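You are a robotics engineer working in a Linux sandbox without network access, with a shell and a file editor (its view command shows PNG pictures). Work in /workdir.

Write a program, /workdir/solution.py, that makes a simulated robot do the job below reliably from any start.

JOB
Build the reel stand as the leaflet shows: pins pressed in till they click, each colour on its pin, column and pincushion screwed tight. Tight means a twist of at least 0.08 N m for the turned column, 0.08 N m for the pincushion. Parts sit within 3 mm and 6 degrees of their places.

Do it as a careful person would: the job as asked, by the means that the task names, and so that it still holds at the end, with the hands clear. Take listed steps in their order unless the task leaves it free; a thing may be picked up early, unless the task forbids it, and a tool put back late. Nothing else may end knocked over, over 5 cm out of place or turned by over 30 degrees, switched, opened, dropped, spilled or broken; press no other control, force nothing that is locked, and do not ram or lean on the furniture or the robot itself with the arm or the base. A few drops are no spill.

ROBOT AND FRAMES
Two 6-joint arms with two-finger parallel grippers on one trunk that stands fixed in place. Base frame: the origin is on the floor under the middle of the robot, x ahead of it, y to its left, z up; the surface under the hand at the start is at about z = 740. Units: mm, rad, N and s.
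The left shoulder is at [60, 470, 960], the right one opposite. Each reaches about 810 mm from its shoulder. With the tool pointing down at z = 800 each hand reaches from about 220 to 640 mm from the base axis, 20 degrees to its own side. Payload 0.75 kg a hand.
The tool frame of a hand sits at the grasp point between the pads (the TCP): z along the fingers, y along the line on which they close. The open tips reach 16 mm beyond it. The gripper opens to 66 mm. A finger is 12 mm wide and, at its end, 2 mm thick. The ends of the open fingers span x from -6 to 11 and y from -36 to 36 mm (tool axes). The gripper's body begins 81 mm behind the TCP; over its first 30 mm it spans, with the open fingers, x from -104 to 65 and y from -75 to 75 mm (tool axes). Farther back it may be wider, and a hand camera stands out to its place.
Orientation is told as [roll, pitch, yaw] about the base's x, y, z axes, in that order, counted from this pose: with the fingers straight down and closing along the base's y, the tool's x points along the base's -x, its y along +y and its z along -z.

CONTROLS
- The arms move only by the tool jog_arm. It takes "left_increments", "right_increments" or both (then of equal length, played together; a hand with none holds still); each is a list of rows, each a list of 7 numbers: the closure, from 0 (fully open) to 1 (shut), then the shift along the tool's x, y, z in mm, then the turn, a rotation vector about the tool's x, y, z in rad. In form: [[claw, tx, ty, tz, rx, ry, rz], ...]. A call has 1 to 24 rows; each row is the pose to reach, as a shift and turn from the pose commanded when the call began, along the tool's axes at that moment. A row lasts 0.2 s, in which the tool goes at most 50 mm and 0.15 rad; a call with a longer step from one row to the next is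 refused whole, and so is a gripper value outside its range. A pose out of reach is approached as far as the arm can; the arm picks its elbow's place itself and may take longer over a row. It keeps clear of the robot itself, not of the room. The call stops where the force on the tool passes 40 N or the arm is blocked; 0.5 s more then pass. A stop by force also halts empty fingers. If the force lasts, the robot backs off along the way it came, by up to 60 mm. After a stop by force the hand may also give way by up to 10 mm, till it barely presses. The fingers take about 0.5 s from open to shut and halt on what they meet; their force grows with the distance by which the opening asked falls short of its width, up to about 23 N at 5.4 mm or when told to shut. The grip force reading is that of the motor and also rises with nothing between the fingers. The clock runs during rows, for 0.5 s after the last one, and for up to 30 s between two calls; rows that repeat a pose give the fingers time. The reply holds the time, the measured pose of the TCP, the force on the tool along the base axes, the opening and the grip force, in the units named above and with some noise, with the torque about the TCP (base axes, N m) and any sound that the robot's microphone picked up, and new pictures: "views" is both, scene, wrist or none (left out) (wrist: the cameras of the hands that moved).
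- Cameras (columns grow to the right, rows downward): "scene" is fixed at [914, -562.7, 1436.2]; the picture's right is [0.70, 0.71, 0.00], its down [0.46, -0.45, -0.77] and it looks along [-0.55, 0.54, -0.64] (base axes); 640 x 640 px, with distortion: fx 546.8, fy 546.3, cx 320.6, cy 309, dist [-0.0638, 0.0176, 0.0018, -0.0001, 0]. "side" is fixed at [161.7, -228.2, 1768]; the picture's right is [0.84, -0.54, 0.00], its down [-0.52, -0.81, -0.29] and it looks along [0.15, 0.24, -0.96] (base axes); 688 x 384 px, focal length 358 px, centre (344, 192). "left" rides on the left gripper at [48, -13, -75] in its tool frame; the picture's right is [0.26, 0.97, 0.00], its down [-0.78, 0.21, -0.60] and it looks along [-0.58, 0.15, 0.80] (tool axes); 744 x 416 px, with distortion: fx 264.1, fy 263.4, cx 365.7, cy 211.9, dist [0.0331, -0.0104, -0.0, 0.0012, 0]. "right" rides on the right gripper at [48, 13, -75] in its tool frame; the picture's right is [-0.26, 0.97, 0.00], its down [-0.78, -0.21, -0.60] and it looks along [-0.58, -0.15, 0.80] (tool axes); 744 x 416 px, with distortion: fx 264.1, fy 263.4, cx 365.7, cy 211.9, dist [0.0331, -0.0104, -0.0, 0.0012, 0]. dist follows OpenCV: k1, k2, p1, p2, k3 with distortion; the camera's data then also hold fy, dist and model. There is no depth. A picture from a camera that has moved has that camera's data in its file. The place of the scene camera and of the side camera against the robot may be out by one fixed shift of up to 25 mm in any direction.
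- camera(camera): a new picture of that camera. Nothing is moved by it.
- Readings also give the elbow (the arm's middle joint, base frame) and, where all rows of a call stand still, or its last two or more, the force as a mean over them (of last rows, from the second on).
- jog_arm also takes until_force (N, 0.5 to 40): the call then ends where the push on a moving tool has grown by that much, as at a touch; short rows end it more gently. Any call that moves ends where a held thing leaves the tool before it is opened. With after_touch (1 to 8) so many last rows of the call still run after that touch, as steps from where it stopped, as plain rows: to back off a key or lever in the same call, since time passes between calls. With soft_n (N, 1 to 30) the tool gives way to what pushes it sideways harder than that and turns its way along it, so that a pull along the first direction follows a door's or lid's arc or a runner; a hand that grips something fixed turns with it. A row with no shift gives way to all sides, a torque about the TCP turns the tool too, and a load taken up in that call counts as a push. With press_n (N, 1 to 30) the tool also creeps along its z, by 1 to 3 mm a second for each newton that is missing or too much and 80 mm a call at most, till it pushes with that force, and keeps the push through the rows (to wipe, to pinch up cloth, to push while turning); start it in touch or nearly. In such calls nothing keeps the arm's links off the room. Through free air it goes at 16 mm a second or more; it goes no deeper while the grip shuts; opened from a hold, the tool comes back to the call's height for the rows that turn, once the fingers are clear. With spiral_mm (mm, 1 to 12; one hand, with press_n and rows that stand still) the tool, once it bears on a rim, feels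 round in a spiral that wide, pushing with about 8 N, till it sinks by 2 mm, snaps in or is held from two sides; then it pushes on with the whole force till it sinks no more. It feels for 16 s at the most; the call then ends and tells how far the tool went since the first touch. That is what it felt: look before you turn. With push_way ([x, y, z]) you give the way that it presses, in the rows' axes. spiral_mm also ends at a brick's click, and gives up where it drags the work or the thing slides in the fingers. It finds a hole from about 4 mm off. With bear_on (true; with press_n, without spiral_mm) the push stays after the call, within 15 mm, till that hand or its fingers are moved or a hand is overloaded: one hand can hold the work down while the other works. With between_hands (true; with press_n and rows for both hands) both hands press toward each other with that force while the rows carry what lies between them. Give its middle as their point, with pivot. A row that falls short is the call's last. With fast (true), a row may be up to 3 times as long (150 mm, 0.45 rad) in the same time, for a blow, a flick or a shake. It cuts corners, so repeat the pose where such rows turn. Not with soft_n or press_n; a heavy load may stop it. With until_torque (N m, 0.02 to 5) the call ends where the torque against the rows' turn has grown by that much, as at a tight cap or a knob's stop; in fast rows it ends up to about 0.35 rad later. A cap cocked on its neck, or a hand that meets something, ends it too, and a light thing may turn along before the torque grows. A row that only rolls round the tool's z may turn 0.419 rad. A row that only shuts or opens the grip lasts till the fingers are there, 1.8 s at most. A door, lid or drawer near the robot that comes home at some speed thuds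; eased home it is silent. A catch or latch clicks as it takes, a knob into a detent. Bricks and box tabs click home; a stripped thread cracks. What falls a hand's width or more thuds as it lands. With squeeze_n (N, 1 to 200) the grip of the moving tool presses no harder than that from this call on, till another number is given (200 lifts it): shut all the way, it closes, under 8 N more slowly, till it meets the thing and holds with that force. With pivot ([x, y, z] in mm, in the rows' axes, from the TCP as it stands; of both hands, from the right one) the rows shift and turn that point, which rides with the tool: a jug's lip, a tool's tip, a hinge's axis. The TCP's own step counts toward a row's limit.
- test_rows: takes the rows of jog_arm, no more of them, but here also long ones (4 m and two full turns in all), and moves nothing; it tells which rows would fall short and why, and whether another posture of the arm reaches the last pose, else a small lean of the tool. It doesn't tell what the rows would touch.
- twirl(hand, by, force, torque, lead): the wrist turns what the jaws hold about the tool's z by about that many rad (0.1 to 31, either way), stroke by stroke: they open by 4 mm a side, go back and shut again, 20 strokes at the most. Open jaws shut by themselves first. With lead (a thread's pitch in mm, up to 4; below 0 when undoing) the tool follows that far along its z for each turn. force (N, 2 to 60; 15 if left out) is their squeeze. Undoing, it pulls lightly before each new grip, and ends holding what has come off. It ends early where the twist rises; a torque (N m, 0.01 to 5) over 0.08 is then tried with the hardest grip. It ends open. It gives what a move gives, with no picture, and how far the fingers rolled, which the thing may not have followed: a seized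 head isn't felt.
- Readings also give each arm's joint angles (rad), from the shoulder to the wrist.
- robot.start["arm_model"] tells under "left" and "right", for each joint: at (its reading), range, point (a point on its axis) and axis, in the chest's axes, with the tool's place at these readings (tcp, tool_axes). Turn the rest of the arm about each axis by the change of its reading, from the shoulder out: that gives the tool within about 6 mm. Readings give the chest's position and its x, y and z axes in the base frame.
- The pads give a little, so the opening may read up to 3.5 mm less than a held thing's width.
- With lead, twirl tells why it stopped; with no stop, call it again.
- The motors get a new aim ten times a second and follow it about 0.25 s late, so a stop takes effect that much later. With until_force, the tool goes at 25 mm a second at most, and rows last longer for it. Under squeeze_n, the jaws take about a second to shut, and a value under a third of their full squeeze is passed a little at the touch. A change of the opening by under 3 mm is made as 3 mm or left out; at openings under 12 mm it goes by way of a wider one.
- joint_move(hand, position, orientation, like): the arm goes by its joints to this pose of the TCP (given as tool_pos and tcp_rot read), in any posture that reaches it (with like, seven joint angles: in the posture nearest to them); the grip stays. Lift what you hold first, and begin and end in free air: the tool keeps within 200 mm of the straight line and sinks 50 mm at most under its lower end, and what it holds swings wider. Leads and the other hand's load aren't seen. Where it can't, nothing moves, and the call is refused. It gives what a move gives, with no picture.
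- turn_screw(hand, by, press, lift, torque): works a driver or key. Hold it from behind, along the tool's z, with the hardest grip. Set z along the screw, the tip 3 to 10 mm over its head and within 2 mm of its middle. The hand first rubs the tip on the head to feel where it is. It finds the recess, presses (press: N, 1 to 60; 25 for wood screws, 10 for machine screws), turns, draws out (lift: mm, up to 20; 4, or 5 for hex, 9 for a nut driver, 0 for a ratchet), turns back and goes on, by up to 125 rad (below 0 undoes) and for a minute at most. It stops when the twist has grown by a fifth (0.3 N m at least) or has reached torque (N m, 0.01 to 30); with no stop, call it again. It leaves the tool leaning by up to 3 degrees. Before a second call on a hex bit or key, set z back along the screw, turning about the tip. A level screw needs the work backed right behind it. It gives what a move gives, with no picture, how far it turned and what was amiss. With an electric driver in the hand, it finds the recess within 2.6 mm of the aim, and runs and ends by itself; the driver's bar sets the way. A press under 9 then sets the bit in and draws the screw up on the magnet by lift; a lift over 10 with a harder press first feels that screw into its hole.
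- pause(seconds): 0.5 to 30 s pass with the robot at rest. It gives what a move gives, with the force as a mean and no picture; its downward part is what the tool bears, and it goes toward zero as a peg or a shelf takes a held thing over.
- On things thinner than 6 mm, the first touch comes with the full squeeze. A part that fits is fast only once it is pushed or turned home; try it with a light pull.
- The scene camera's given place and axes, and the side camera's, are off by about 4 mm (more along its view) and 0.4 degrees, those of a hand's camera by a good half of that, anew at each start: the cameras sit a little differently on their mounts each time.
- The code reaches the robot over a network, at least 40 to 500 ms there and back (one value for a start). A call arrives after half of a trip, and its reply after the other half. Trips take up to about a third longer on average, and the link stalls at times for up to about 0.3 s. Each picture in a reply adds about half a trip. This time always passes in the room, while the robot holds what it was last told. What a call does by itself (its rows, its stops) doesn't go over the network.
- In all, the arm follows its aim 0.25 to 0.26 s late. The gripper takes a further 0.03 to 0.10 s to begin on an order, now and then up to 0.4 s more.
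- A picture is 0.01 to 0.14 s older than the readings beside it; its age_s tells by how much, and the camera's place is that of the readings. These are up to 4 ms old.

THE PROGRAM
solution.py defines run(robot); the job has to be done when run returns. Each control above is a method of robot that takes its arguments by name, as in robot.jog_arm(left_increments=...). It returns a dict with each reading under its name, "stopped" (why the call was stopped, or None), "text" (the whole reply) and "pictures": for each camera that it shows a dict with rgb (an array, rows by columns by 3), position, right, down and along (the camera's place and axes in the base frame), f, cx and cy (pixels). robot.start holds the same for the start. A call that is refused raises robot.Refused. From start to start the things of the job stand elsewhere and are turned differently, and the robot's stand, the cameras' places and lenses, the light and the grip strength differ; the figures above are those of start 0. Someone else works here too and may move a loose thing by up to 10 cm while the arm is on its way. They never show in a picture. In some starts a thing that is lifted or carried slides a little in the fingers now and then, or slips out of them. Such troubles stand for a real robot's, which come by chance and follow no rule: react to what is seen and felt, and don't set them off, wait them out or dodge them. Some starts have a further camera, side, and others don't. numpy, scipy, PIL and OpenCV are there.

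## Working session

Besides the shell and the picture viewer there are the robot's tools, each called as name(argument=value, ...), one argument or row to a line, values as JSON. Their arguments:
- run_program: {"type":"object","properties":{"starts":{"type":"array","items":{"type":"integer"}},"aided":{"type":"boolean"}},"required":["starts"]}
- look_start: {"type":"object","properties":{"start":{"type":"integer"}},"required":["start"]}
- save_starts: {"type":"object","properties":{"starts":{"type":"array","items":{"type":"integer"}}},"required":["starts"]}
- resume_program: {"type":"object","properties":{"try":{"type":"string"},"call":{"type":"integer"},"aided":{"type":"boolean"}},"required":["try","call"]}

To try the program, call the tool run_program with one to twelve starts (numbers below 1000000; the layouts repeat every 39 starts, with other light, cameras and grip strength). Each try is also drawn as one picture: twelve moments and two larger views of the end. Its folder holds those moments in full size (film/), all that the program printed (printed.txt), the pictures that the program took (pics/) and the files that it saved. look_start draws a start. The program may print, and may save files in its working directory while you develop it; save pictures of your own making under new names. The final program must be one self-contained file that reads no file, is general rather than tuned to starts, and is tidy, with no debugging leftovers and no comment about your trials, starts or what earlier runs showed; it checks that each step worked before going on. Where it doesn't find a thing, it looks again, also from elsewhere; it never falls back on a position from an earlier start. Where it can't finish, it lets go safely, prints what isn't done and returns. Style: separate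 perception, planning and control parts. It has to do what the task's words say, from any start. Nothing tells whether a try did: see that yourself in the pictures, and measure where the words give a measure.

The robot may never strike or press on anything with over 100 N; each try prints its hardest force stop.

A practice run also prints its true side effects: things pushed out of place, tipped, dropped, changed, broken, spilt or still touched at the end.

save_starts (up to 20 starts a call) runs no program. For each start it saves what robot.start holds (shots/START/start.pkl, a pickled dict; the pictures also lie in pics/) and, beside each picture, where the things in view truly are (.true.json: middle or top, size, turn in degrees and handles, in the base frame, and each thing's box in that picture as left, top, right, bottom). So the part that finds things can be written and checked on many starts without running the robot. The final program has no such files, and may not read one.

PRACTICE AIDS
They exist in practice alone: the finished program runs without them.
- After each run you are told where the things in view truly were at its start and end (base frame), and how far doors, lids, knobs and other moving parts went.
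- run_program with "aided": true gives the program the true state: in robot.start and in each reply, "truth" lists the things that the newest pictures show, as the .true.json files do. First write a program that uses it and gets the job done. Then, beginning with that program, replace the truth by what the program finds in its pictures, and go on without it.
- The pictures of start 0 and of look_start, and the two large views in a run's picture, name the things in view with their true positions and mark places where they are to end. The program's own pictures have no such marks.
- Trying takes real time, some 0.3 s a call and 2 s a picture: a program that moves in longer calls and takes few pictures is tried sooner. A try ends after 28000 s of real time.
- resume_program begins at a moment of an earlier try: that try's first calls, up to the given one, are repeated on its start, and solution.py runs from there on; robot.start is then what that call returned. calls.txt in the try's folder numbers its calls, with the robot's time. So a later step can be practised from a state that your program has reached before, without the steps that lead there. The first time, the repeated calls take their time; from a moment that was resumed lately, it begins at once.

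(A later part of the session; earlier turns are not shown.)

```bash
cd /workdir && cat src/d_planning.py
```

```text
# ===================================================================================== PLANNING

PITCHES, AZIMUTHS = np.radians(np.arange(-90, 91, 5)), np.arange(24) * np.pi / 12
FINGER_GAP = 7.         # between each open finger and the part
BACK_OFF = 45.          # the hand comes in along its fingers from this far
HEADROOM = 16.          # a carried part stops this far over what it goes on or in
CRUISE = 44.            # paths keep above this height, in case a loose part has been moved
HOP_COST = 2.           # against the cost of awkward postures and tight places
FINGERTIPS = np.array([4.8, 0., 16.])

# One arm takes a part that it sees at seen_at with its tool at pick, and brings it to the place.
Hop = namedtuple('Hop', 'cost arm seen_at pick place')
# An arm holds a part with its tool at this pose; if it is screwed, it can turn it clockwise by arc.
Hold = namedtuple('Hold', 'cost arm tool arc')


class Place:
    """Where a part can go: at the pose local on the body holder. It enters by entry mm, and finds its
    way in from capture mm aside. There it may be screwed, or it slides down to its seat by itself once it
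    has entered by so many mm. The hand takes it in by depth, and it is in from the height inside on."""

    def __init__(self, holder, local, entry=0., capture=3., screwed=False, slides=0., name=None):
        self.holder, self.local, self.entry, self.capture = holder, local, entry, capture
        self.screwed, self.slides, self.name, self.depth = screwed, slides, name, slides or entry
        self.inside = entry - .8 * slides if slides else THREAD_LENGTH + 3 if screwed else 4.5

    @property
    def T(self):
        return self.holder.T @ self.local

    @property
    def let_go(self):
        """The part's pose when the hand lets go of it."""
        return shift(z=self.entry - self.depth) @ self.T


def strain(q, leeway=0.):
    """How awkward the postures are; infinite for those that the arm cannot or should not take."""
    waist, shoulder, elbow, forearm, pitch, roll = np.moveaxis(q, -1, 0)
    outward = norm(UPPER_ARM) * np.sin(shoulder + ELBOW_STRAIGHT) + FOREARM * np.sin(shoulder + elbow)
    slack = np.stack([(elbow - .5) / .45, (2.45 - elbow) / .3, (1.18 - shoulder) / .1, (pitch - .4) / .3,
                      (2.1 - pitch) / .2, (1.7 - abs(forearm)) / .6, (2.85 - abs(roll)) / .5,
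                      (outward * np.cos(waist) - 70) / 40], -1)
    cost = (np.maximum(1 - slack, 0) ** 2).sum(-1) + .03 * roll ** 2 + .15 * forearm ** 2
    return np.where((slack > -leeway).all(-1), cost, np.inf)


def misgiving(arm, q):
    """What the postures cost for being like those in which this arm has just had trouble."""
    return sum(1.5 * np.exp(-(norm(np.nan_to_num(q) - troubled) / .4) ** 2) for troubled in arm.troubled)


def platform_gap(arm, q):
    """How far the open hand stays from the robot's own platform, both as the arm reads and truly."""
    points = np.vstack([carry(forward(q + offsets)[0], OPEN_HAND) for offsets in (0, arm.calibration.offsets)])
    return (points[:, ::2] - PLATFORM_EDGE).max(1).min()


def tool_poses(point):
    """Tool poses, by pitch and azimuth, that have this point of the tool at the origin. A pitch above
    zero leans the fingers along the azimuth and takes the camera down."""
    return np.array([[spin(azimuth) @ pose(rot((0, -pitch, 0)) @ DOWN) @ shift(*-point) for azimuth in AZIMUTHS]
                     for pitch in PITCHES])


PINCHES = tool_poses(PAD)


def opening_for(part):
    return min(part.grip_width + 2 * FINGER_GAP, FULL_OPENING)


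def aligned(T, axis):
    """T swung about its origin till its z lies along the axis."""
    return pose(swing(T[:3, 2], axis) @ T[:3, :3], T[:3, 3])


def nearest_equal(part, T, reference):
    """Of the poses that look the same as T for this part, the one nearest to the reference."""
    if part.two_way and T[:3, 2] @ reference[:3, 2] < 0:
        T = part.flipped(T)
    return T if part.keyed else pose(aligned(reference, T[:3, 2])[:3, :3], T[:3, 3])


def levelled(part, T):
    """T turned about the part's axis so that its y is level, if that makes no difference to the part."""
    across = np.cross(UP, T[:3, 2])
    if part.keyed or norm(across) < .05:
        return T
    return pose(np.c_[np.cross(unit(across), T[:3, 2]), unit(across), T[:3, 2]], T[:3, 3])


def off_the_floor(tools, opening):
    """The tool poses, raised where the fingertips would touch the mat or the table."""
    tips = np.vstack([np.add(FINGER_TIP[:4], (0, opening / 2, 0)) * (1, side, 1) for side in (1, -1)])
    tips = tips @ np.swapaxes(tools[..., :3, :3], -1, -2) + tools[..., None, :3, 3]
    tools = tools.copy()
    tools[..., 2, 3] += np.maximum((floor_at(tips) + 1.5 - tips[..., 2]).max(-1), 0)
    return tools


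def envelope(part, T):
    """A prism round the part at the pose T."""
    a = np.arange(8) * np.pi / 4
    return Hull(carry(T, [(1.06 * part.radius * np.cos(b), 1.06 * part.radius * np.sin(b), z)
                          for b in a for z in (0, part.height)]))


def clearance(tools, opening, points, load=None):
    """For each tool pose, how far the hand and its load stay from the points and the floor."""
    room = np.empty(len(tools))
    outline = [np.add(hull.corners, (0, opening / 2, 0)) * (1, side, 1) for hull in FINGER for side in (1, -1)]
    outline = np.vstack(outline + ([load.corners] if load else []))
    for i, T in enumerate(tools):
        local = carry(inv(T), points)
        near = local[norm(local) < 190]
        folded = np.c_[near[:, 0], np.abs(near[:, 1]) - opening / 2, near[:, 2]]
        slim, bulky = carry(T, outline), carry(T, PALM_OUTLINE)
        room[i] = np.concatenate(
            [hull.distance(folded) for hull in FINGER] +
            [hull.distance(local[local[:, 2] < -30]) - 4 for hull in PALM] +
            [slim[:, 2] - floor_at(slim) + 4, bulky[:, 2] - floor_at(bulky, 20) - 4] +
            ([load.distance(near)] if load else [])).min()
    return room


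def surface(bodies):
    """Points on all of the bodies that stand out above the mat."""
    return np.vstack([carry(body.T, body.skin) for body in bodies])


class Station:
    """What it costs each arm to hold a part at a place, by pitch and azimuth of the grip; or, for a part
    that is in the hand already, by azimuth alone. With leeway, more awkward grips are put up with."""

    def __init__(self, part, place, arms, points, leeway=0., in_hand=None):
        self.part, self.place, self.arms, self.points, self.leeway = part, place, arms, points, leeway
        if in_hand is None:
            self.tools = off_the_floor(place.let_go @ shift(z=part.grip_height) @ PINCHES, opening_for(part))
        else:
            self.tools = place.let_go @ np.array([[spin(a) for a in ([0] if part.keyed else AZIMUTHS)]]) @ inv(in_hand)
        stages = (self.tools, self.tools @ shift(z=-BACK_OFF), shift(z=place.depth + HEADROOM) @ self.tools)
        camera_side, across, along = np.moveaxis(self.tools[..., 2, :3], -1, 0)
        self.joints = np.array([[arm.calibration.joints(T) for T in stages] for arm in arms])
        self.cost = (strain(self.joints, leeway).max(1) + 1.2 * np.arccos(np.clip(-along, -1, 1)) ** 2 +
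                     20 * across ** 2 + 3 * np.maximum(camera_side + .1, 0) ** 2)
        self.cost[:, np.maximum(np.abs(across) - .4, along + .35) > leeway / 2] = np.inf
        self.arcs, self.checked = np.zeros(self.cost.shape), False

    def check(self):
        """Adds the cost of coming close to things, which takes longer to find."""
        opening, usable, self.checked = opening_for(self.part), np.isfinite(self.cost).any(0), True
        points = np.vstack([self.points[norm(self.points - self.place.T[:3, 3]) < 270],
                            carry(self.place.let_go, self.part.skin)])
        room, least = np.where(usable, np.inf, -1.), 2 - 5 * self.leeway
        for back in (0, 30):
            usable = room > least
            room[usable] = np.minimum(room[usable], clearance(self.tools[usable] @ shift(z=-back), opening, points))
        self.cost = self.cost + np.where(room > least, np.maximum(1 - (room - 2) / 4.5, 0) ** 2, np.inf)
        for arm, q, cost in zip(self.arms, self.joints[:, 0], self.cost):
            usable = np.isfinite(cost)
            gaps = np.array([platform_gap(arm, posture) for posture in q[usable]])
            cost[usable] += np.where(gaps > -20 * self.leeway, np.maximum(1 - gaps / 10, 0) ** 2, np.inf)
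            cost += misgiving(arm, q)
        if self.place.screwed:
            self.weigh_strokes()
        return self

    def weigh_strokes(self):
        """Lets each grip cost what the best clockwise stroke from it does."""
        q, worst, options = self.joints[:, 0], self.cost, []
        smooth = np.abs(q - np.roll(q, 1, 2)).max(-1) < .7
        for steps in range(1, 17):
            onward = np.where(np.roll(smooth, steps - 1, 2), np.roll(self.cost, steps, 2), np.inf)
            worst = np.maximum(worst, onward)
            options.append(worst + 10 / steps)
        self.cost, self.arcs = np.min(options, axis=0), (np.argmin(options, axis=0) + 1) * AZIMUTHS[1]

    @property
    def holds(self):
        """The least cost for each way of holding the part that makes a difference to it."""
        return self.cost if self.part.keyed else self.cost.min(2, keepdims=True)

    def best(self):
        index = np.unravel_index(self.cost.argmin(), self.cost.shape)
        return Hold(self.cost[index], self.arms[index[0]], self.tools[index[1:]], self.arcs[index])


def plan_hop(part, start, goal, relays, arms, points, leeway):
    """The first hop of the cheapest route for the part to its goal: directly or by way of relays."""
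    ends_up = [part.T, part.flipped(part.T)] if part.two_way else [part.T]
    starts = [Place(start.holder, inv(start.holder.T) @ levelled(part, T), start.entry) for T in ends_up]
    stations = [Station(part, place, arms, points, leeway) for place in [goal] + starts + relays]
    while True:
        holds = np.array([station.holds.ravel() for station in stations])
        hops = np.array([(holds + row).min(1) for row in holds]) + HOP_COST
        to_goal, onward = shortest_path(hops, indices=0, return_predecessors=True)
        route = [1 + to_goal[1:1 + len(starts)].argmin()]
        if not np.isfinite(to_goal[route[0]]):
            return Hop(np.inf, None, None, None, None)
        while route[-1]:
            route.append(onward[route[-1]])
        unchecked = [stations[i] for i in route if not stations[i].checked]
        if not unchecked:
            break
        unchecked[0].check()
    first, second = stations[route[0]], stations[route[1]]
    a, p, z = np.unravel_index((first.holds + second.holds).argmin(), first.holds.shape)
    pick = first.tools[p, z if part.keyed else first.cost[a, p].argmin()]
    return Hop(to_goal[route[0]], arms[a], first.place.T, pick, second.place)


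def free_spots(part, board, points):
    """Places on the mat where the part can be set down with room round it."""
    spots = [np.array([x, y, 0.]) for x in (-175, -140, -100, -20) for y in range(-300, 301, 50)]
    spots = [spot for spot in spots if norm((points - spot)[:, :2]).min() > part.radius + 28
             and spot[0] - part.radius > MAT_X[0] + 5]
    poses = [shift(*spot) @ spin(k * np.pi / 2) for spot in spots for k in range(4 if part.keyed else 1)]
    poses = [] if part.slim else poses
    if abs(part.T[2, 2]) < .5:
        lying = pose(rot((0, np.pi / 2, 0)), (-part.height / 2, 0, part.radius))
        poses += [shift(*spot) @ spin(k * np.pi / 4) @ lying for spot in spots[::3] for k in range(8)]
    return [Place(board, T) for T in poses]


def plan_press(top, arms, points, opening, sideways):
    """The best way to bring the fingertips to the point top from above. Where the hand has to lean, it
    does so sideways (toward one of its fingers) or not, as told."""
    rolls = (-np.pi / 2, np.pi / 2) if sideways else (0.,)
    tools = np.array([shift(*top) @ tool_poses(np.zeros(3)) @ spin(roll) @ shift(*-FINGERTIPS) for roll in rolls])
    tools, options = tools.reshape(-1, 4, 4), []
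    lean = np.arccos(np.clip(-tools[:, 2, 2], -1, 1))
    for arm in arms:
        q = np.array([arm.calibration.joints(shift(z=z) @ tools) for z in (-10, 20)])
        cost = strain(q).max(0) + misgiving(arm, q[0]) + 3 * np.maximum(tools[:, 2, 0], 0)
        cost = cost + np.where(lean < .62, 10 * lean ** 2, np.inf)
        options += [Hold(cost[i], arm, tools[i], 0.) for i in np.flatnonzero(np.isfinite(cost))]
    for hold in sorted(options, key=lambda hold: hold.cost):
        if clearance([shift(z=-6) @ hold.tool], opening, points)[0] > 4:
            return hold
    raise Trouble('no hand can press there')


def plan_view(arm, target, distance, points, avoid=()):
    """The cheapest posture in which the hand's camera sees the target from that far, away from the
    camera places to avoid; as (cost, joints)."""
    mount = arm.calibration.mount
    tools = (shift(*target) @ tool_poses(carry(mount, unit(np.array([0, .12, 1.])) * distance))).reshape(-1, 4, 4)
    cameras, q = tools @ mount, arm.calibration.joints(tools)
    cost = strain(q) + 3 * (np.arccos(-cameras[:, 2, 2]) - .55) ** 2 + np.where(cameras[:, 2, 2] > -.35, np.inf, 0)
    for eye in avoid:
        cost = cost + 2 * np.exp(-(norm(cameras[:, :3, 3] - eye) / (.5 * distance)) ** 2)
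    for i in np.argsort(cost)[:60]:
        if np.isfinite(cost[i]) and min(clearance([tools[i]], FULL_OPENING, points)[0], platform_gap(arm, q[i])) > 25:
            return cost[i], q[i]
    return np.inf, None


def plan_path(arm, end, opening, points, load=None):
    """Postures from the arm's own to end that keep clear of things, with the shoulder raised on the
    way no more than it takes."""
    start, raised, best = arm.q, np.array([0, -1., 0, 0, 0, 0]), (-np.inf, None)
    for a, b in sorted(itertools.product((0, .05, .12, .22, .36, .55), repeat=2), key=lambda ab: sum(ab) + max(ab)):
        corners = [start, start + a * raised, end + b * raised, end]
        path = np.vstack([np.linspace(p, q, int(norm((q - p) * (1, 1, .7, .4, .4, .2)) / .035) + 2)
                          for p, q in zip(corners, corners[1:])])
        tools = np.array([arm.calibration.tool(q) for q in path])
        room, at = clearance(tools, opening, points, load), tools[:, :3, 3]
        needed = np.minimum(room[0] - 2 + .2 * norm(at - at[0]), room[-1] - 2 + .2 * norm(at - at[-1]))
        lowest = (tools[:, 2, :3] @ np.vstack([FINGERTIPS, *([load.corners] if load else [])]).T).min(1) + at[:, 2]
        away = np.minimum(norm((at - at[0])[:, :2]), norm((at - at[-1])[:, :2]))
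        spare = min((room - np.minimum(needed, 16)).min(), np.where(away > 45, lowest - CRUISE - 10, 1).min())
        if spare > best[0]:
            best = spare, corners[1:]
        if spare > 0:
            break
    if best[0] < -8:
        raise Trouble('no free path')
    return best[1]


class Groping:
    """Where to try next for a hole, as an offset from where it is seen, given the tries that failed."""
    CELL = .2

    def __init__(self, capture):
        self.capture, self.offsets = capture, plane(*[np.arange(-30, 31) * self.CELL] * 2, 0)
        self.chance = (1 + (norm(self.offsets) / 1.6) ** 2) ** -2.5

    def failed_at(self, offset):
        self.chance *= 1 - .75 * np.exp(-(norm((self.offsets - offset)[..., :2]) / self.capture) ** 4)

    @property
    def next(self):
        worth = cv2.GaussianBlur(self.chance, (0, 0), .6 * self.capture / self.CELL)
        return self.offsets.reshape(-1, 3)[worth.argmax()]
```

```bash
cd /workdir && sed -n 295,352p src/f_job.py; cat dev/hook.py dev/pinlog.py dev/y3.py dev/stop_column.py; tail -60 runs/032_start259/dev.log | cut -c1-260
```

```text
            before = self.miss(arm, place)
            free_run = 4 < before[2] < place.entry - 4.5 and not place.screwed and arm.lag < 2
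            step = np.clip(before[2] - 2.5, 3, 9) if free_run else 3
            if place.slides:
                step = np.clip(before[2] - place.entry + place.depth, 1.5, 3)
            borne = arm.lower(step, expected=before[2] < 1.5)
            height = self.miss(arm, place)[2]
            rubs = place.inside < height < place.entry - 2 and arm.lag < 5.5
            if borne and not rubs or height < (place.inside if place.slides else -8):
                return np.r_[before[:2], height]

    def put(self, arm, place):
        """Brings the load to its place and feels it into it; gives how it is then held."""
        hold, groping, drift = self.plan_put(arm, place), Groping(place.capture), np.zeros(3)
        if not np.isfinite(hold.cost):
            raise Trouble(f'the {arm.load.name} cannot be put there as it is held')
        self.travel_to(arm, shift(z=place.depth + HEADROOM) @ hold.tool)
        self.see_load(arm)
        if place is self.goals.get(arm.load):
            self.brought.add(arm.load)
        for _ in range(TRIES_AT_A_HOLE):
            offset = groping.next
            self.line_up(arm, place, offset - drift)
            miss = self.sink(arm, place)
            if miss[2] < place.inside and norm((miss - offset)[:2]) < 4.5:
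                return hold
            groping.failed_at(miss)
            drift = drift + .5 * np.clip(miss - offset, -2, 2) * (1, 1, 0)
            arm.glide(self.tool_over(arm, place, HEADROOM * UP), look=True, pace=6)
            self.see_load(arm, swayed=True)
        raise Trouble(f'the {arm.load.name} does not go in')

    def hand_over(self, arm, place):
        """Notes that the load now belongs to its place, whatever the fingers do."""
        part, arm.load = arm.load, None
        part.T = arm.tool @ arm.in_hand
        if place.entry:
            part.T = nearest_equal(part, place.T, part.T)
            self.note_in(part, place)

    @staticmethod
    def withdraw(arm, part):
        """Lets go of the part and backs away from it."""
        arm.relax(opening_for(part))
        arm.glide(arm.wanted_tool @ shift(z=-BACK_OFF), look=True)

    def relays(self, part):
        """The places where a part can wait for another grip."""
        return free_spots(part, self.scene.board, self.obstacles(part)) + (self.empty_holes() if part.slim else [])

    def plan(self, part, goal):
        start = self.places.get(part, Place(self.scene.board, part.T))
        relays = [place for place in self.relays(part) if place is not goal]
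        planner = partial(plan_hop, part, start, goal, relays, self.arms, self.obstacles(part))
        hop = planner(leeway=0.)
        return hop if np.isfinite(hop.cost) else planner(leeway=.2)

    def bring(self, part, goal):


# ---- development hook
import pickle, os, sys, time, traceback, copy, builtins
np.set_printoptions(precision=2, suppress=True, linewidth=200)
_LOG = open('dev.log', 'w')
def say(*a):
    builtins.print(*a, file=_LOG, flush=True)
def print(*a):
    say('PRINT', *a); builtins.print(*a)
    if sys.exc_info()[0]: say(traceback.format_exc())
class Proxy:
    def __init__(s, robot, n=0):
        s.r, s.start, s.Refused, s.n, s.things, s.origin = robot, robot.start, robot.Refused, n, [], None
        s.out = open('calls.pkl', 'wb'); s.note(robot.start); s.first = list(s.things)
    def note(s, r):
        if 'time' in r: s.last = r
        if r.get('truth'):
            t = r['truth']; s.things = t['things'] if isinstance(t, dict) else t
            s.watch()
            for t in s.things:
                if 'board' in t['name']: s.origin = np.array([t['centre'][0] + 45, t['centre'][1], 746])
    def watch(s):
        pass
    def __getattr__(s, name):
        def call(**k):
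            if s.last['time'] > globals().get('TIME_CAP', 3000) or os.path.exists('/workdir/STOP'): raise KeyboardInterrupt('cap')
            r = getattr(s.r, name)(**k); s.n += 1; s.note(r)
            pickle.dump((s.n, name, k, {a: b for a, b in r.items() if a != 'pictures'}), s.out); s.out.flush()
            if r.get('stopped') or r.get('heard'): say(f'#{s.n} {name} !!!', r.get('stopped'), r.get('heard'))
            return r
        return call
    def __reduce__(s): return (type(None), ())
PROXY = None
def START(): return int(os.getcwd().split('start')[-1].split('_')[0])
def true_name(part): return 'reel pin' if part.name.startswith('pin ') else ('large reel' if part.radius > 15 else 'small reel') if 'reel' in part.name else part.name
def true_of(part, things=None):
    ts = [t for t in things or PROXY.things if true_name(part) in t['name']]
    if not ts or PROXY.origin is None: return None
    t = min(ts, key=lambda t: norm(t['centre'] - PROXY.origin - (part.middle if part.T is not None else 0)))
    return t['centre'] - PROXY.origin, t['tilt'], t['yaw']
def versus(part):
    t = true_of(part)
    if t is None or part.T is None: return ''
    return f'err{(part.middle - t[0]).round(1)} tilt {np.degrees(np.arccos(np.clip(part.T[2, 2], -1, 1))):.0f}/{t[1]} yaw {np.degrees(np.arctan2(part.T[1, 0], part.T[0, 0])):.0f}/{t[2]:.0f}'
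def overlay(picture, bodies):
    im = cv2.resize(np.clip(picture.rgb * 1.25, 0, 255).astype(np.uint8)[..., ::-1], None, fx=2, fy=2, interpolation=cv2.INTER_CUBIC)
    for u, v in Edges(picture, bodies).uv: cv2.circle(im, (int((2 * u + .5) * 16), int((2 * v + .5) * 16)), 14, (0, 255, 0), -1, cv2.LINE_AA, 4)
    return im
def snap(scene): return {b.name: (b.T, b.cov) for b in [scene.base, scene.easel] + scene.parts}
_see = Scene.see
def see(self, arm, free=None):
    os.makedirs('see', exist_ok=True); t0 = time.process_time(); tag = f'see/{PROXY.n:04d}'
    while os.path.exists(tag + '.pkl'): tag += 'b'
    pickle.dump(dict(poses=snap(self), cal=arm.calibration.__dict__, q=arm.q, opening=arm.opening, name=arm.name, load=arm.load and arm.load.name, claw=arm.claw,
                     in_hand=arm.in_hand, free={p.name: c for p, c in (free or {}).items()}, fitted={p.name: h.name for p, h in self.holders.items()},
                     shot={a: b for a, b in arm.reply['pictures'][arm.name].items() if a != 'rgb'}), open(tag + '.pkl', 'wb'))
    tool, before = arm.tool, {p: p.T for p in free or {}}
    picture, r = _see(self, arm, free)
    o = f'#{PROXY.n} see {arm.name[0]} q{r.quality:.2f} n{sum(r.counts.values()):.0f} tool{twist_between(tool, arm.tool)[:3].round(1)} base{self.base.T[:2, 3].round(1)}'
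    for p in free or {}:
        d = twist_between(before[p], p.T)
        o += f' | {p.name} q{r.qualities[p]:.2f} n{r.counts[p]:.0f} d{d[:3].round(1)} {np.degrees(d[3:]).round(1)} z{p.T[2, 3]:.1f} {versus(p)}'
    if arm.load: o += f' | held {versus(arm.load)}'
    if self.tier in self.holders: o += f' | tier{np.degrees(self.tier_turn):.1f} {versus(self.tier)[-7:]}'
    say(o)
    return picture, r
Scene.see = see
_refit = refit
def refit(picture, bodies, part, guesses, margin):
    before = part.T; r = _refit(picture, bodies, part, guesses, margin)
    if r:
        d = twist_between(before, part.T); say(f'REFIT {sys._getframe(1).f_code.co_name} {part.name} d{d[:3].round(1)} {np.degrees(d[3:]).round(1)} {versus(part)}')
    return r
def others(): return ' '.join(f"{t['name'][-6:]}:{t['yaw']:.0f}" for t in PROXY.things if t['name'][-4:] in ('tier', 'foot', 'lumn', 'hion'))
_follow = Arm.follow
_MOVES = open('moves.pkl', 'wb')
def follow(self, path, look=False, **k):
    q0, trim = self.q, self.trim.copy()
    _follow(self, path, look, **k)
    who = sys._getframe(1)
    while who.f_code.co_name in ('glide', 'lower'): who = who.f_back
    who = who.f_code.co_name
    pickle.dump(dict(n=PROXY.n, name=self.name, q0=q0, path=np.array(path), aim=self.aim, q=self.q, trim=trim, kind=who, load=self.load and self.load.name), _MOVES); _MOVES.flush()
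    more = f' twist{self.twist:.2f} {others()}' if who in ('stroke',) else ''
    say(f'#{PROXY.n} t{self.reply["time"]:.0f} {who} {self.name[0]} err{(self.tool - self.calibration.tool(path[-1]))[:3, 3].round(1)} F{np.round(self.reply[self.name + "_contact_force"]).astype(int)} open{self.opening}' + more)
Arm.follow = follow
def traced(cls, name, tell):
    old = getattr(cls, name)
    def new(self, *a, **k):
        t0 = time.process_time(); r = old(self, *a, **k); say(f'>> {name}', tell(self, r, *a), f'{time.process_time() - t0:.1f}s'); return r
    setattr(cls, name, new)
traced(Handler, 'sink', lambda b, r, arm, place: f'{arm.load.name} miss{r} entry {place.entry:.1f}')
traced(Handler, 'line_up', lambda b, r, arm, place, off: f'miss{b.miss(arm, place)} offset{off[:2]}')
traced(Handler, 'plan', lambda b, r, part, goal: f'{part.name} cost {r.cost:.1f} ' + (f'{r.arm.name} pitch {np.degrees(np.arcsin(-r.pick[2, 0])):.0f} to {r.place.T[:3, 3]}' if r.arm else ''))
traced(Handler, 'plan_put', lambda b, r, arm, place: f'cost {r.cost:.1f} pitch {np.degrees(np.arcsin(-r.tool[2, 0])):.0f} arc {np.degrees(r.arc):.0f}')
traced(Handler, 'find', lambda b, r, part: f'{part.name} {part.T is not None and part.middle} {versus(part)}')
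_search, _settle = search, settle
def search(part, *a, **k):
    r = _search(part, *a, **k); say('search', part.name, f'{r[0]:.2f}'); return r
def settle(part, *a, **k):
    r = _settle(part, *a, **k)
    if sys._getframe(1).f_code.co_name == 'reach_for': say('settle', part.name, f'{r[0]:.2f}')
    return r
_support = support
def support(picture, part, others):
    r = _support(picture, part, others)
    if sys._getframe(1).f_code.co_name in ('sight', '<listcomp>', 'inspect'): say('support', part.name, r and round(r, 2))
    return r
_survey = Handler.survey
def survey(b):
    _survey(b)
    if not os.path.exists('survey.pkl'):
        pickle.dump([{**p.__dict__, 'smooth': None, 'fingers': None, 'rgb': np.clip(p.rgb + .5, 0, 255).astype(np.uint8)} for p in b.pictures], open('survey.pkl', 'wb'))
Handler.survey = survey
def checkpoint(b, tag):
    os.makedirs('state', exist_ok=True); objs, ids = [], {}
    def enc(o):
        if isinstance(o, (Body, Lathe, Hull, Place, Arm, Calibration, Scene, Handler)):
            if id(o) not in ids:
                ids[id(o)] = len(objs); objs.append(None)
                objs[ids[id(o)]] = type(o).__name__, {k: enc(v) for k, v in o.__dict__.items() if k not in ('robot', 'reply', 'pictures', 'listener')}
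            return ('@obj', ids[id(o)])
        if isinstance(o, dict): return ('@dict', [(enc(k), enc(v)) for k, v in o.items()])
        if isinstance(o, list): return [enc(v) for v in o]
        if isinstance(o, set): return ('@set', [enc(v) for v in o])
        if type(o) is tuple: return ('@tuple', [enc(v) for v in o])
        return o
    enc(b); pickle.dump((PROXY.n, objs), open(f'state/{tag}.pkl', 'wb')); say(f'CHECKPOINT {tag} call {PROXY.n}')
def restore(path, robot=None):
    n, objs = pickle.load(open(path, 'rb')); made = [globals()[c].__new__(globals()[c]) for c, _ in objs]
    def dec(o):
        if type(o) is tuple: return made[o[1]] if o[0] == '@obj' else {dec(k): dec(v) for k, v in o[1]} if o[0] == '@dict' else {dec(v) for v in o[1]} if o[0] == '@set' else tuple(dec(v) for v in o[1])
        return [dec(v) for v in o] if isinstance(o, list) else o
    for m, (_, d) in zip(made, objs): m.__dict__.update({k: dec(v) for k, v in d.items()})
    b = made[0]; b.robot, b.pictures = PROXY, []
    if PROXY:
        PROXY.n = n
        for a in b.arms: a.robot, a.reply, a.listener = PROXY, PROXY.start, b.hear
    return b
_attempt = Builder.attempt
def attempt(b, name, *a):
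    try: checkpoint(b, f'{PROXY.n:04d}')
    except Exception: say(traceback.format_exc())
    say(f'========== {name} t{PROXY.last["time"]:.0f} cpu{time.process_time():.0f}'); return _attempt(b, name, *a)
Builder.attempt = attempt
_run = globals().get('run')
def run(robot):
    global PROXY
    PROXY = Proxy(robot)
    try: (globals().get('experiment') or _run)(PROXY)
    except (Exception, KeyboardInterrupt): say(traceback.format_exc()); builtins.print(traceback.format_exc()[-400:])
    say('END cpu', time.process_time(), 't', PROXY.last['time'])
def pin_truth(where):
    ts = [t for t in PROXY.things if 'reel pin' in t['name']]
    if not ts or PROXY.origin is None: return ''
    t = min(ts, key=lambda t: norm((t['centre'] - PROXY.origin - where)[:2]))
    c = t['centre'] - PROXY.origin
    return f"PIN {c} rel{(c - np.r_[np.sign(c[:2]) * 45, 44.6]).round(1)} tilt {t['tilt']}"
_see2 = Scene.see
def see2(self, arm, free=None):
    r = _see2(self, arm, free)
    if not arm.load and norm(arm.tool[:2, 3]) < 120: say('   ', pin_truth(arm.tool[:3, 3] + 50 * arm.tool[:3, 2] * (arm.claw < 1)))
    return r
Scene.see = see2
_push = Arm.push
def push(self, force, look=False):
    _push(self, force, look)
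    say(f'#{PROXY.n} push {force[2]:.0f} tips{carry(self.tool, FINGERTIPS).round(1)} F{np.round(self.reply[self.name + "_contact_force"]).astype(int)}')
Arm.push = push
traced(Arm, 'lower', lambda a, r, step: f'{r} tips{carry(a.tool, FINGERTIPS).round(1)} lag {a.lag:.1f}')
traced(Arm, 'relax', lambda a, r, *o: f'pad{carry(a.tool, PAD).round(1)} open {a.opening}')
_plan_press = plan_press
def plan_press(top, *a):
    h = _plan_press(top, *a); say(f'PRESS {h.arm.name} top{top.round(1)} z{h.tool[:3, 2]} y{h.tool[:3, 1]} cost {h.cost:.1f}'); return h

_push_down = Builder.push_down
def push_down(b, arm, socket, most):
    top = carry(socket.T, UP * 57); gap = lambda: (arm.tool[:3, :3].T @ (carry(arm.tool, FINGERTIPS) - top)).round(1)
    g, o = gap(), arm.opening; n = PROXY.n; r = _push_down(b, arm, socket, most)
    say(f'RESULT {sys._getframe(1).f_code.co_name[5:]} {socket.name[12:15]} {arm.name[0]} lean {np.degrees(np.arccos(-arm.tool[2, 2])):.0f} gap{g} grip {arm.squeeze:.0f} -> gap{gap()} open {arm.opening} n {PROXY.n - n} held {r} click {socket.name in b.done}'); return r
Builder.push_down = push_down
_attempt2 = Builder.attempt
def attempt2(b, name, *a):
    if name == 'column': raise KeyboardInterrupt('pins done')
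    return _attempt2(b, name, *a)
Builder.attempt = attempt2
TIME_CAP = 900
import traceback as _tb
_fe = _tb.format_exc
class traceback:
    format_exc = staticmethod(lambda: 'pins done' if 'pins done' in _fe()[-30:] else _fe())
    raise Trouble(f'the {arm.load.name} cannot be put there as it is held')
<run_path>.Trouble: the pin 1 cannot be put there as it is held

CHECKPOINT 0334 call 334
========== pin for the red reel t893 cpu114
#335 t896 retreat r err[-1.6  0.2 -1.1] F[ 0  1 -3] open4.8
>> plan_put cost 1.1 pitch -25 arc 0 0.0s
>> plan_put cost 1.1 pitch -25 arc 0 0.0s
Traceback (most recent call last):
  File "solution.py", line 2476, in run
    try: (globals().get('experiment') or _run)(PROXY)
         ~~~~~~~~~~~~~~~~~~~~~~~~~~~~~~~~~~~~~^^^^^^^
  File "solution.py", line 2322, in run
    builder.build()
    ~~~~~~~~~~~~~^^
  File "solution.py", line 2311, in build
    worked = self.attempt(name, self.steps()[name], not worked)
  File "solution.py", line 2508, in attempt2
    return _attempt2(b, name, *a)
  File "solution.py", line 2470, in attempt
    say(f'========== {name} t{PROXY.last["time"]:.0f} cpu{time.process_time():.0f}'); return _attempt(b, name, *a)
                                                                                             ~~~~~~~~^^^^^^^^^^^^^
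  File "solution.py", line 2292, in attempt
    self.recover()
    ~~~~~~~~~~~~^^
  File "solution.py", line 2066, in recover
    self.put(arm, place)
    ~~~~~~~~^^^^^^^^^^^^
  File "solution.py", line 1995, in put
    self.travel_to(arm, shift(z=place.depth + HEADROOM) @ hold.tool)
    ~~~~~~~~~~~~~~^^^^^^^^^^^^^^^^^^^^^^^^^^^^^^^^^^^^^^^^^^^^^^^^^^
  File "solution.py", line 1774, in travel_to
    self.travel(arm, arm.calibration.joints(tool), opening)
    ~~~~~~~~~~~^^^^^^^^^^^^^^^^^^^^^^^^^^^^^^^^^^^^^^^^^^^^
  File "solution.py", line 1771, in travel
    arm.travel(corners, look)
    ~~~~~~~~~~^^^^^^^^^^^^^^^
  File "solution.py", line 1618, in travel
    self.follow(np.transpose([np.interp(at, rows, joint) for joint in dense.T]), look)
    ~~~~~~~~~~~^^^^^^^^^^^^^^^^^^^^^^^^^^^^^^^^^^^^^^^^^^^^^^^^^^^^^^^^^^^^^^^^^^^^^^^
  File "solution.py", line 2405, in follow
    _follow(self, path, look, **k)
    ~~~~~~~^^^^^^^^^^^^^^^^^^^^^^^
  File "solution.py", line 1608, in follow
    self.send([self.aim_for(q, way) for q, way in zip(path, [ways[0], *ways])], look=look)
    ~~~~~~~~~^^^^^^^^^^^^^^^^^^^^^^^^^^^^^^^^^^^^^^^^^^^^^^^^^^^^^^^^^^^^^^^^^^^^^^^^^^^^^
  File "solution.py", line 1595, in send
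    self.call('jog_arm', **{self.name + '_increments': steps}, views='wrist' if look and not rows else 'none',
    ~~~~~~~~~^^^^^^^^^^^^^^^^^^^^^^^^^^^^^^^^^^^^^^^^^^^^^^^^^^^^^^^^^^^^^^^^^^^^^^^^^^^^^^^^^^^^^^^^^^^^^^^^^
  File "solution.py", line 1567, in call
    self._read(getattr(self.robot, control)(**arguments))
               ~~~~~~~~~~~~~~~~~~~~~~~~~~~~^^^^^^^^^^^^^
  File "solution.py", line 2352, in call
    if s.last['time'] > globals().get('TIME_CAP', 3000) or os.path.exists('/workdir/STOP'): raise KeyboardInterrupt('cap')
                                                                                            ^^^^^^^^^^^^^^^^^^^^^^^^^^^^^^
KeyboardInterrupt: cap

END cpu 114.590580585 t 902.4
```

```bash
cd /workdir && grep -v '^  \|Traceback\|^$' runs/032_start259/dev.log | awk '/RESULT top blu/{p=1} p' | cut -c1-220 | grep -v 'follow\|travel' | head -150
```

```text
(no output)
```

```bash
cd /workdir && grep -n 'RESULT\|PRINT\|=====' runs/032_start259/dev.log | cut -c1-200; cat dev/res.sh; cat dev/y4.py
```

```text
2:========== finding the stand t0 cpu0
4:========== finding the parts t4 cpu1
49:========== pin for the blue reel t36 cpu30
146:RESULT in_grip blu r lean 15 gap[ 3.  -0.3 12.8] grip 21 -> gap[ 3.9 -0.8 13.2] open 4.8 n 2 held True click False
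161:RESULT on_top blu r lean 14 gap[ 0.2  1.1 -0. ] grip 11 -> gap[-0.3 -6.4  5.8] open 5.4 n 2 held False click False
164:PRINT pin for the blue reel: the pin did not click
174:========== pin for the blue reel t182 cpu39
182:PRINT pin for the blue reel: the pin 1 is not where it was
201:========== pin for the blue reel t191 cpu40
309:RESULT in_grip blu r lean 15 gap[ 3.5 -0.1 11.8] grip 21 -> gap[ 4.6  0.1 12.5] open 4.6 n 2 held True click False
333:RESULT on_top blu r lean 15 gap[-0.3 -0.7 -0.2] grip 2 -> gap[-0.2  1.2  0.4] open 4.2 n 3 held True click True
337:========== pin for the green reel t343 cpu50
470:RESULT in_grip gre r lean 25 gap[ 5.7  0.2 11.5] grip 21 -> gap[ 7.  -0.1 12.8] open 4.6 n 2 held True click False
487:RESULT on_top gre r lean 24 gap[ 0.5 -0.5  0.3] grip 3 -> gap[0.1 2.3 1. ] open 5.0 n 3 held True click True
491:========== pin for the yellow reel t507 cpu61
612:RESULT in_grip yel r lean 0 gap[-0.5 -0.1 13.9] grip 21 -> gap[ 0.8 -0.4 15.6] open 4.8 n 2 held True click False
627:RESULT on_top yel r lean 0 gap[-0.1 -0.7  0.1] grip 0 -> gap[-0.1 -0.7  0.1] open 1.9 n 0 held True click True
631:========== pin for the red reel t658 cpu70
638:PRINT pin for the red reel: the pin 1 is not where it was
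657:========== pin for the red reel t664 cpu74
681:PRINT pin for the red reel: the pin 1 is not where it was
700:========== pin for the red reel t694 cpu81
716:PRINT pin for the red reel: the pin 1 is not where it was
735:========== pin for the red reel t718 cpu86
751:PRINT pin for the red reel: the pin 1 is not where it was
770:========== pin for the red reel t738 cpu91
786:PRINT pin for the red reel: the pin 1 is not where it was
805:========== pin for the red reel t762 cpu95
829:PRINT pin for the red reel: the pin 1 is not where it was
848:========== pin for the red reel t804 cpu103
921:PRINT pin for the red reel: the pin 1 cannot be put there as it is held
939:========== pin for the red reel t893 cpu114
955:    say(f'========== {name} t{PROXY.last["time"]:.0f} cpu{time.process_time():.0f}'); return _attempt(b, name, *a)
#!/bin/bash
for r in /workdir/runs/$1_start*; do echo "--- $(basename $r) sinks: $(grep -E '>> sink pin|^==========' $r/dev.log | awk '/^====/{printf " |"; next} {s=$0; sub(/.*miss\[/,"",s); sub(/\].*/,"",s); n=split(s,a," "); printf " %.1f", a[3]}' | sed -E 's/( \|)+/ |/g')"; grep -E "pop|RESULT|PRINT|Error|REFIT find_lean" $r/dev.log | sed -E 's/ +/ /g; s/\[ /[/g; s/ \]/]/g; s/RESULT //' | cut -c1-150 | head -${2:-20}; done

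def experiment(robot):
    b = restore('/workdir/runs/026_start284/state/0141.pkl'); sc = b.scene
    arm = b.arms[1]; arm.wanted = arm.q; arm.retreat(20 * UP); arm.troubled = []
    socket = b.sockets['green']
    pin = next(p for p, pl in b.places.items() if pl is socket)
    az = np.radians(45); u = np.array([np.cos(az), np.sin(az), 0]); v = np.cross(UP, u); axes = np.c_[u, v, UP]
    def top(): return carry(socket.T, UP * 58.1)
    def gap(point): return (axes.T @ (carry(arm.tool, point) - top())).round(1)
    def tilt(): return pin_truth(top())[-27:]
    def straighten(R):
        def at(h): return pose(R, top() + UP * h) @ shift(*-FINGERTIPS)
        arm.glide(at(12)); arm.hold(20., look=True); sc.see(arm)
        for _ in range(2): arm.approach(at(-14), 10 * UP)
        arm.hold(0., squeeze_n=200.); arm.wanted = arm.q
        if socket.name in b.done:
            for f in (4, 6, 8):
                if socket.name in b.done: arm.push(UP * f)
        arm.push(-UP * 5)
        arm.relax(20.); arm.glide(at(12), look=True); sc.see(arm)
        return tilt()
    CORNER = np.array([10., 0, 16.])
    for mode, lean, roll, point, opening, offsets in (('notch', 25, 90, FINGERTIPS, 2.8, (0, 1.5, -1.5, 3, -3)), ('corner', 25, 0, CORNER, 0., (0, 1.2, -1.2, 2.4, -2.4))):
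        R = rot(UP * az) @ rot((0, -np.radians(lean), 0)) @ rot(UP * np.radians(roll)) @ DOWN
        def over(h, d=0): return pose(R, top() + UP * h + d * u) @ shift(*-point)
        b.travel_to(arm, over(18), 20.); sc.see(arm)
        for d in offsets:
            t0 = straighten(R); arm.hold(opening)
            for _ in range(5):
                arm.approach(over(3, d), 10 * UP)
                if norm(gap(point)[:2] - (d, 0)) < .7: break
            g = [gap(point)]
            while True:
                borne = arm.lower(3, expected=gap(point)[2] < 1.5); g.append(gap(point))
                if borne or gap(point)[2] < -5: break
            arm.wanted = arm.q; p = []
            for f in range(10, 26, 3):
                if socket.name in b.done or gap(point)[2] < -5: break
                arm.push(-UP * f, look=True); p.append(f'\n     {f} {gap(point)} o{arm.opening} {tilt()}')
            say('RESULT', mode, d, socket.name in b.done, t0, 'down', *g, *p)
            arm.relax(); arm.glide(over(12))
```

```bash
cd /workdir && sed -n '140,200p;612,632p;848,925p' runs/032_start259/dev.log | grep -v '^    \(self\|return\|~\|\^\|step\|hold\|if\|raise\)\|^  File\|Traceback\|^$' | cut -c1-200
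```

```text
    PIN [ 45. -45.  46.] rel[0.  0.  1.4] tilt 0
#50 t156 approach r err[-0.5  0.7 -1. ] F[-7 -5  0] open19.7
#50 see r q0.72 n397 tool[ 0.1 -0.2 -0. ] base[-0.1  0.4]
    PIN [ 45. -45.  46.] rel[0.  0.  1.4] tilt 0
#52 push -10 tips[ 45.3 -44.9  59.8] F[-1  0  7]
#53 push -13 tips[ 44.8 -45.5  59.4] F[ 1  2 12]
RESULT in_grip blu r lean 15 gap[ 3.  -0.3 12.8] grip 21 -> gap[ 3.9 -0.8 13.2] open 4.8 n 2 held True click False
>> relax pad[ 44.1 -46.2  66.9] open 19.8 0.0s
#55 t164 push_in_grip r err[ 0.2 -0.3 -0.5] F[ 1  0 -2] open19.8
PRESS right top[ 44.8 -44.6  73.1] z[ 0.22  0.13 -0.97] y[0.84 0.48 0.26] cost 0.8
#56 t169 travel r err[-0.9  1.3 -0.1] F[ 8  5 -1] open3.5
#56 see r q0.67 n330 tool[-0.  -0.7 -0.2] base[0.  0.2]
    PIN [ 45. -45.  46.] rel[0.  0.  1.4] tilt 0
support pin 1 0.8
#57 t171 approach r err[-0.5  0.3 -0.2] F[0 0 1] open3.5
#58 t173 new r err[-0.   0.1  0.2] F[0 0 2] open3.5
>> lower False tips[ 45.1 -44.5  74.4] lag 0.2 0.0s
#59 t175 new r err[0.7 0.7 2.3] F[ 0 -1  4] open3.8
>> lower True tips[ 45.9 -43.9  73.4] lag 2.3 0.0s
#60 push -10 tips[ 42.1 -46.   68.5] F[2 1 7]
#61 push -13 tips[ 41.1 -47.4  66. ] F[ 0 -1  7]
RESULT on_top blu r lean 14 gap[ 0.2  1.1 -0. ] grip 11 -> gap[-0.3 -6.4  5.8] open 5.4 n 2 held False click False
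>> relax pad[ 40.2 -48.7  71.9] open 5.4 0.0s
#63 t182 push_on_top r err[-1.5 -0.5 -1.6] F[ 0 -1 -3] open5.0
PRINT pin for the blue reel: the pin did not click
<run_path>.Trouble: the pin did not click
CHECKPOINT 0063 call 63
========== pin for the blue reel t182 cpu39
>> relax pad[ 41.6 -46.9  92.5] open 5.0 0.0s
#65 t186 retreat r err[ 0.2 -0.  -0.6] F[ 6  5 -1] open5.0
PRESS right top[ 45.1 -44.6  73.1] z[ 0.22  0.13 -0.97] y[-0.5   0.87  0.  ] cost 0.8
#67 t191 travel r err[-0.3 -1.5 -2.4] F[-6 -4  0] open19.8
#67 see r q0.74 n464 tool[-0.2  0.1 -0. ] base[-0.5 -0.1]
    PIN [ -5. -26.  19.] rel[ 40.   19.  -25.6] tilt 90
support pin 1 0.0
PRINT pin for the blue reel: the pin 1 is not where it was
    arm, over = self.come_over(pin, covers, opening_for(pin), sideways=False)
                ~~~~~~~~~~~~~~^^^^^^^^^^^^^^^^^^^^^^^^^^^^^^^^^^^^^^^^^^^^^^^
    picture = self.scene.see(hold.arm)[0] if covers else self.sight(hold.arm, pin)
                                                         ~~~~~~~~~~^^^^^^^^^^^^^^^
<run_path>.Trouble: the pin 1 is not where it was
CHECKPOINT 0067 call 67
RESULT in_grip yel r lean 0 gap[-0.5 -0.1 13.9] grip 21 -> gap[ 0.8 -0.4 15.6] open 4.8 n 2 held True click False
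>> relax pad[-44.7 -45.2  63.5] open 19.8 0.0s
#259 t645 push_in_grip r err[-1.6 -1.6 -3.7] F[ 0  0 -2] open19.8
PRESS right top[-45.  -44.9  73.1] z[ 0.  0. -1.] y[-0.5   0.87  0.  ] cost 0.0
#260 t646 travel r err[-0.  -0.1  0.3] F[ 2  1 -1] open3.5
#260 see r q0.77 n484 tool[0.3 0.1 0.1] base[ 0.4 -0.3]
    PIN [-45. -46.  46.] rel[ 0.  -1.   1.4] tilt 0
support pin 2 0.74
#261 t649 approach r err[-0.1  1.1  0.2] F[1 0 1] open3.5
#262 t651 approach r err[0.4 0.1 0.2] F[1 1 1] open3.5
#263 jog_arm !!! None snap
#263 t653 new r err[-0.  -0.8 -1. ] F[1 0 3] open1.9
>> lower False tips[-44.9 -45.7  73.1] lag -1.0 0.0s
#264 t655 new r err[ 0.4 -0.5  1.9] F[-1 -1  7] open1.9
>> lower True tips[-44.4 -45.4  72.9] lag 1.9 0.0s
RESULT on_top yel r lean 0 gap[-0.1 -0.7  0.1] grip 0 -> gap[-0.1 -0.7  0.1] open 1.9 n 0 held True click True
>> relax pad[-43.9 -45.1  79. ] open 1.9 0.0s
#266 t658 push_on_top r err[-1.9 -2.3 -4.8] F[ 0  1 -2] open1.9
CHECKPOINT 0266 call 266
========== pin for the red reel t658 cpu70
>> plan pin 1 cost 8.9 right pitch -0 to [-120.15 -279.85    3.  ] 1.8s
========== pin for the red reel t804 cpu103
>> relax pad[ -6.3 -37.5  70. ] open 20.3 0.0s
#307 t808 retreat r err[-2.3  0.4 -3.1] F[ 1  1 -2] open20.3
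#309 t812 travel r err[ 1.9  0.1 -1.2] F[ 5  4 -1] open65.8
#309 see r q0.83 n786 tool[0.3 0.2 0.3] base[0.4 0.1]
#310 t816 travel r err[-0.5 -2.2 -2.3] F[-4 -5  0] open65.8
#310 see r q0.88 n594 tool[-0.4 -0.7  0.3] base[ 0.4 -0.3]
    PIN [-45. -45.  45.] rel[0.  0.  0.4] tilt 0
search pin 1 0.45
>> find pin 1 [ -5.59 -24.66  18.01] err[-0.6  1.3 -1. ] tilt 90/90 yaw 46/104 0.8s
>> plan pin 1 cost 10.0 right pitch -10 to [-120.15 -279.85    3.  ] 1.6s
>> plan pin 1 cost 10.0 right pitch -10 to [-120.15 -279.85    3.  ] 1.6s
#312 t829 travel r err[0.  2.2 1.8] F[-2  0  1] open19.8
#312 see r q0.74 n367 tool[0.6 0.  0.4] base[0.1 0.1]
    PIN [ -5. -26.  19.] rel[ 40.   19.  -25.6] tilt 90
settle pin 1 0.30
#312 see r q0.66 n422 tool[0.1 0.1 0.1] base[0.2 0.2] | pin 1 q0.10 n54 d[-0.5  2.8 -0.1] [ 0.1 -0.1 -3.8] z17.9 err[ 0.2 -0.7 -1. ] tilt 90/90 yaw 25/104
    PIN [ -5. -26.  19.] rel[ 40.   19.  -25.6] tilt 90
support pin 1 0.8
>> plan pin 1 cost 12.7 right pitch -5 to [-120.15 -279.85    3.  ] 1.5s
#314 t840 travel r err[-0.3  0.6  0.4] F[-3 -1  1] open19.8
#314 see r q0.76 n402 tool[ 0.1  0.8 -0.6] base[-0.1  0.1]
    PIN [ -5. -26.  19.] rel[ 40.   19.  -25.6] tilt 90
settle pin 1 0.27
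#314 see r q0.67 n461 tool[-0.1 -0.1 -0. ] base[-0.1  0. ] | pin 1 q0.13 n61 d[ 0.4  0.5 -0. ] [ 0.  -0.1  2. ] z18.0 err[ 0.5  1.1 -1. ] tilt 90/90 yaw 68/104
    PIN [ -5. -26.  19.] rel[ 40.   19.  -25.6] tilt 90
support pin 1 0.8
#315 t843 approach r err[ 1.5 -1.2 -0. ] F[ 0 -2  4] open20.0
#315 see r q0.58 n372 tool[ 0.3  0.1 -0.1] base[-0.1 -0. ] | pin 1 q0.07 n81 d[ 0.1 -0.2 -0. ] [ 0.  -0.1  0.2] z18.0 err[ 0.6  1.1 -1. ] tilt 90/90 yaw 16/104
    PIN [ -5. -26.  19.] rel[ 40.   19.  -25.6] tilt 90
support pin 1 0.8
#316 t846 approach r err[-0.7 -0.8 -0.2] F[-6 -5  4] open19.8
#316 see r q0.58 n392 tool[-0.1 -0.1  0. ] base[-0.   0.1] | pin 1 q0.11 n79 d[ 0. -0. -0.] [-0. -0.  0.] z18.0 err[ 0.6  1.1 -1. ] tilt 90/90 yaw 13/104
    PIN [ -5. -26.  19.] rel[ 40.   19.  -25.6] tilt 90
support pin 1 0.8
#317 see r q0.74 n338 tool[ 0.   0.1 -0.2] base[-0.1 -0.1]
    PIN [ -5. -26.  19.] rel[ 40.   19.  -25.6] tilt 90
#318 t849 pick r err[-1.1 -0.2 -3. ] F[ 3  2 -3] open4.8
#319 t851 pick r err[-2.5 -1.1 -3.9] F[ 0  0 -2] open4.8
#319 see r q0.81 n435 tool[-0.1  0.   0. ] base[-0.  -0.2] | held err[ 0.8  0.8 -0.9] tilt 91/89 yaw -157/106
>> plan_put cost 0.1 pitch -5 arc 0 0.0s
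#320 t858 travel r err[0.7 0.9 0.6] F[-1 -1  1] open4.8
#320 see r q1.00 n58 tool[-0.2 -0.2  0.1] base[-0.  -0.2] | held err[ 0.6 -1.2 -1.3] tilt 90/90 yaw -134/45
#321 t860 approach r err[-1.1  0.2 -0.6] F[-4 -1  1] open4.8
#321 see r q1.00 n51 tool[-0.3  0.2  0.1] base[-0.  -0.2] | held err[ 0.5 -0.6 -0.5] tilt 90/90 yaw -136/45
#322 t862 approach r err[-0.8  0.5 -0.5] F[-4  0  0] open4.8
>> line_up miss[-0.77  0.54  2.6 ] offset[0. 0.] 0.1s
#323 t864 new r err[-0.7  0.3 -0.6] F[-3 -1  1] open4.8
>> lower False tips[-105.2 -295.2    2.2] lag -0.6 0.0s
#324 t866 new r err[0.1 0.5 2. ] F[-4  0  7] open4.8
>> lower True tips[-104.3 -295.1    1.8] lag 2.0 0.0s
>> sink pin 1 miss[-0.77  0.31 -0.96] entry 0.0 0.0s
>> relax pad[-102.8 -296.7    7.5] open 19.8 0.0s
#326 t870 withdraw r err[-0.9  0.4 -1.7] F[ 0  1 -3] open19.8
>> plan pin 1 cost 5.5 right pitch -40 to [-44.76  45.09  15.96] 0.5s
#327 t873 travel r err[-0.9  0.6 -1.6] F[-4  0  2] open19.8
#327 see r q1.00 n63 tool[ 0.3  0.3 -0.3] base[-0.  -0.2]
settle pin 1 0.70
#327 see r q1.00 n124 tool[-0. -0. -0.] base[-0.  -0.2] | pin 1 q0.99 n61 d[-0.   0.   0.1] [-0.1 -0.1  0. ] z3.4 err[ 0.6  0.6 -0. ] tilt 91/90 yaw -45/45
>> plan pin 1 cost 7.3 right pitch -26 to [-44.76  45.09  15.96] 0.5s
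#329 t882 travel r err[1.8 1.5 0.5] F[-1  0  2] open19.8
#329 see r q1.00 n61 tool[-0.3  0.2  0.6] base[0.2 0. ]
settle pin 1 0.73
#329 see r q0.99 n120 tool[0. 0. 0.] base[0.3 0.1] | pin 1 q0.98 n59 d[ 0.1 -0.  -0.6] [0.7 0.7 0.1] z1.5 err[ 0.5  0.2 -0.2] tilt 88/90 yaw 135/45
#330 t885 approach r err[-1.   1.2 -0.1] F[-2 -1  3] open19.8
#330 see r q0.81 n99 tool[-0.1  0.3 -0.2] base[0.3 0.1] | pin 1 q0.75 n76 d[ 0.2  0.2 -0. ] [-0.4 -0.4  0.1] z1.5 err[ 0.6  0.4 -0.5] tilt 88/90 yaw 135/45
#331 t888 approach r err[-0.4  0.3 -0.4] F[-3 -1  2] open19.8
#331 see r q0.81 n101 tool[ 0.1 -0.2  0. ] base[0.3 0.1] | pin 1 q0.74 n76 d[ 0.1  0.  -0.2] [0.2 0.2 0. ] z1.3 err[ 0.7  0.4 -0.6] tilt 88/90 yaw 135/45
#332 see r q1.00 n34 tool[-0.1  0.2 -0. ] base[0.3 0.1]
#333 t891 pick r err[1.6 1.8 0.4] F[ 2  1 -3] open4.8
#334 t893 pick r err[0.1 0.5 0.9] F[ 1  0 -3] open4.8
#334 see r q0.97 n81 tool[-0.2  0.1 -0.6] base[0.4 0. ] | held err[-0.4  1.1 -1.3] tilt 88/90 yaw 142/46
>> plan_put cost inf pitch 65 arc 0 0.0s
PRINT pin for the red reel: the pin 1 cannot be put there as it is held
```

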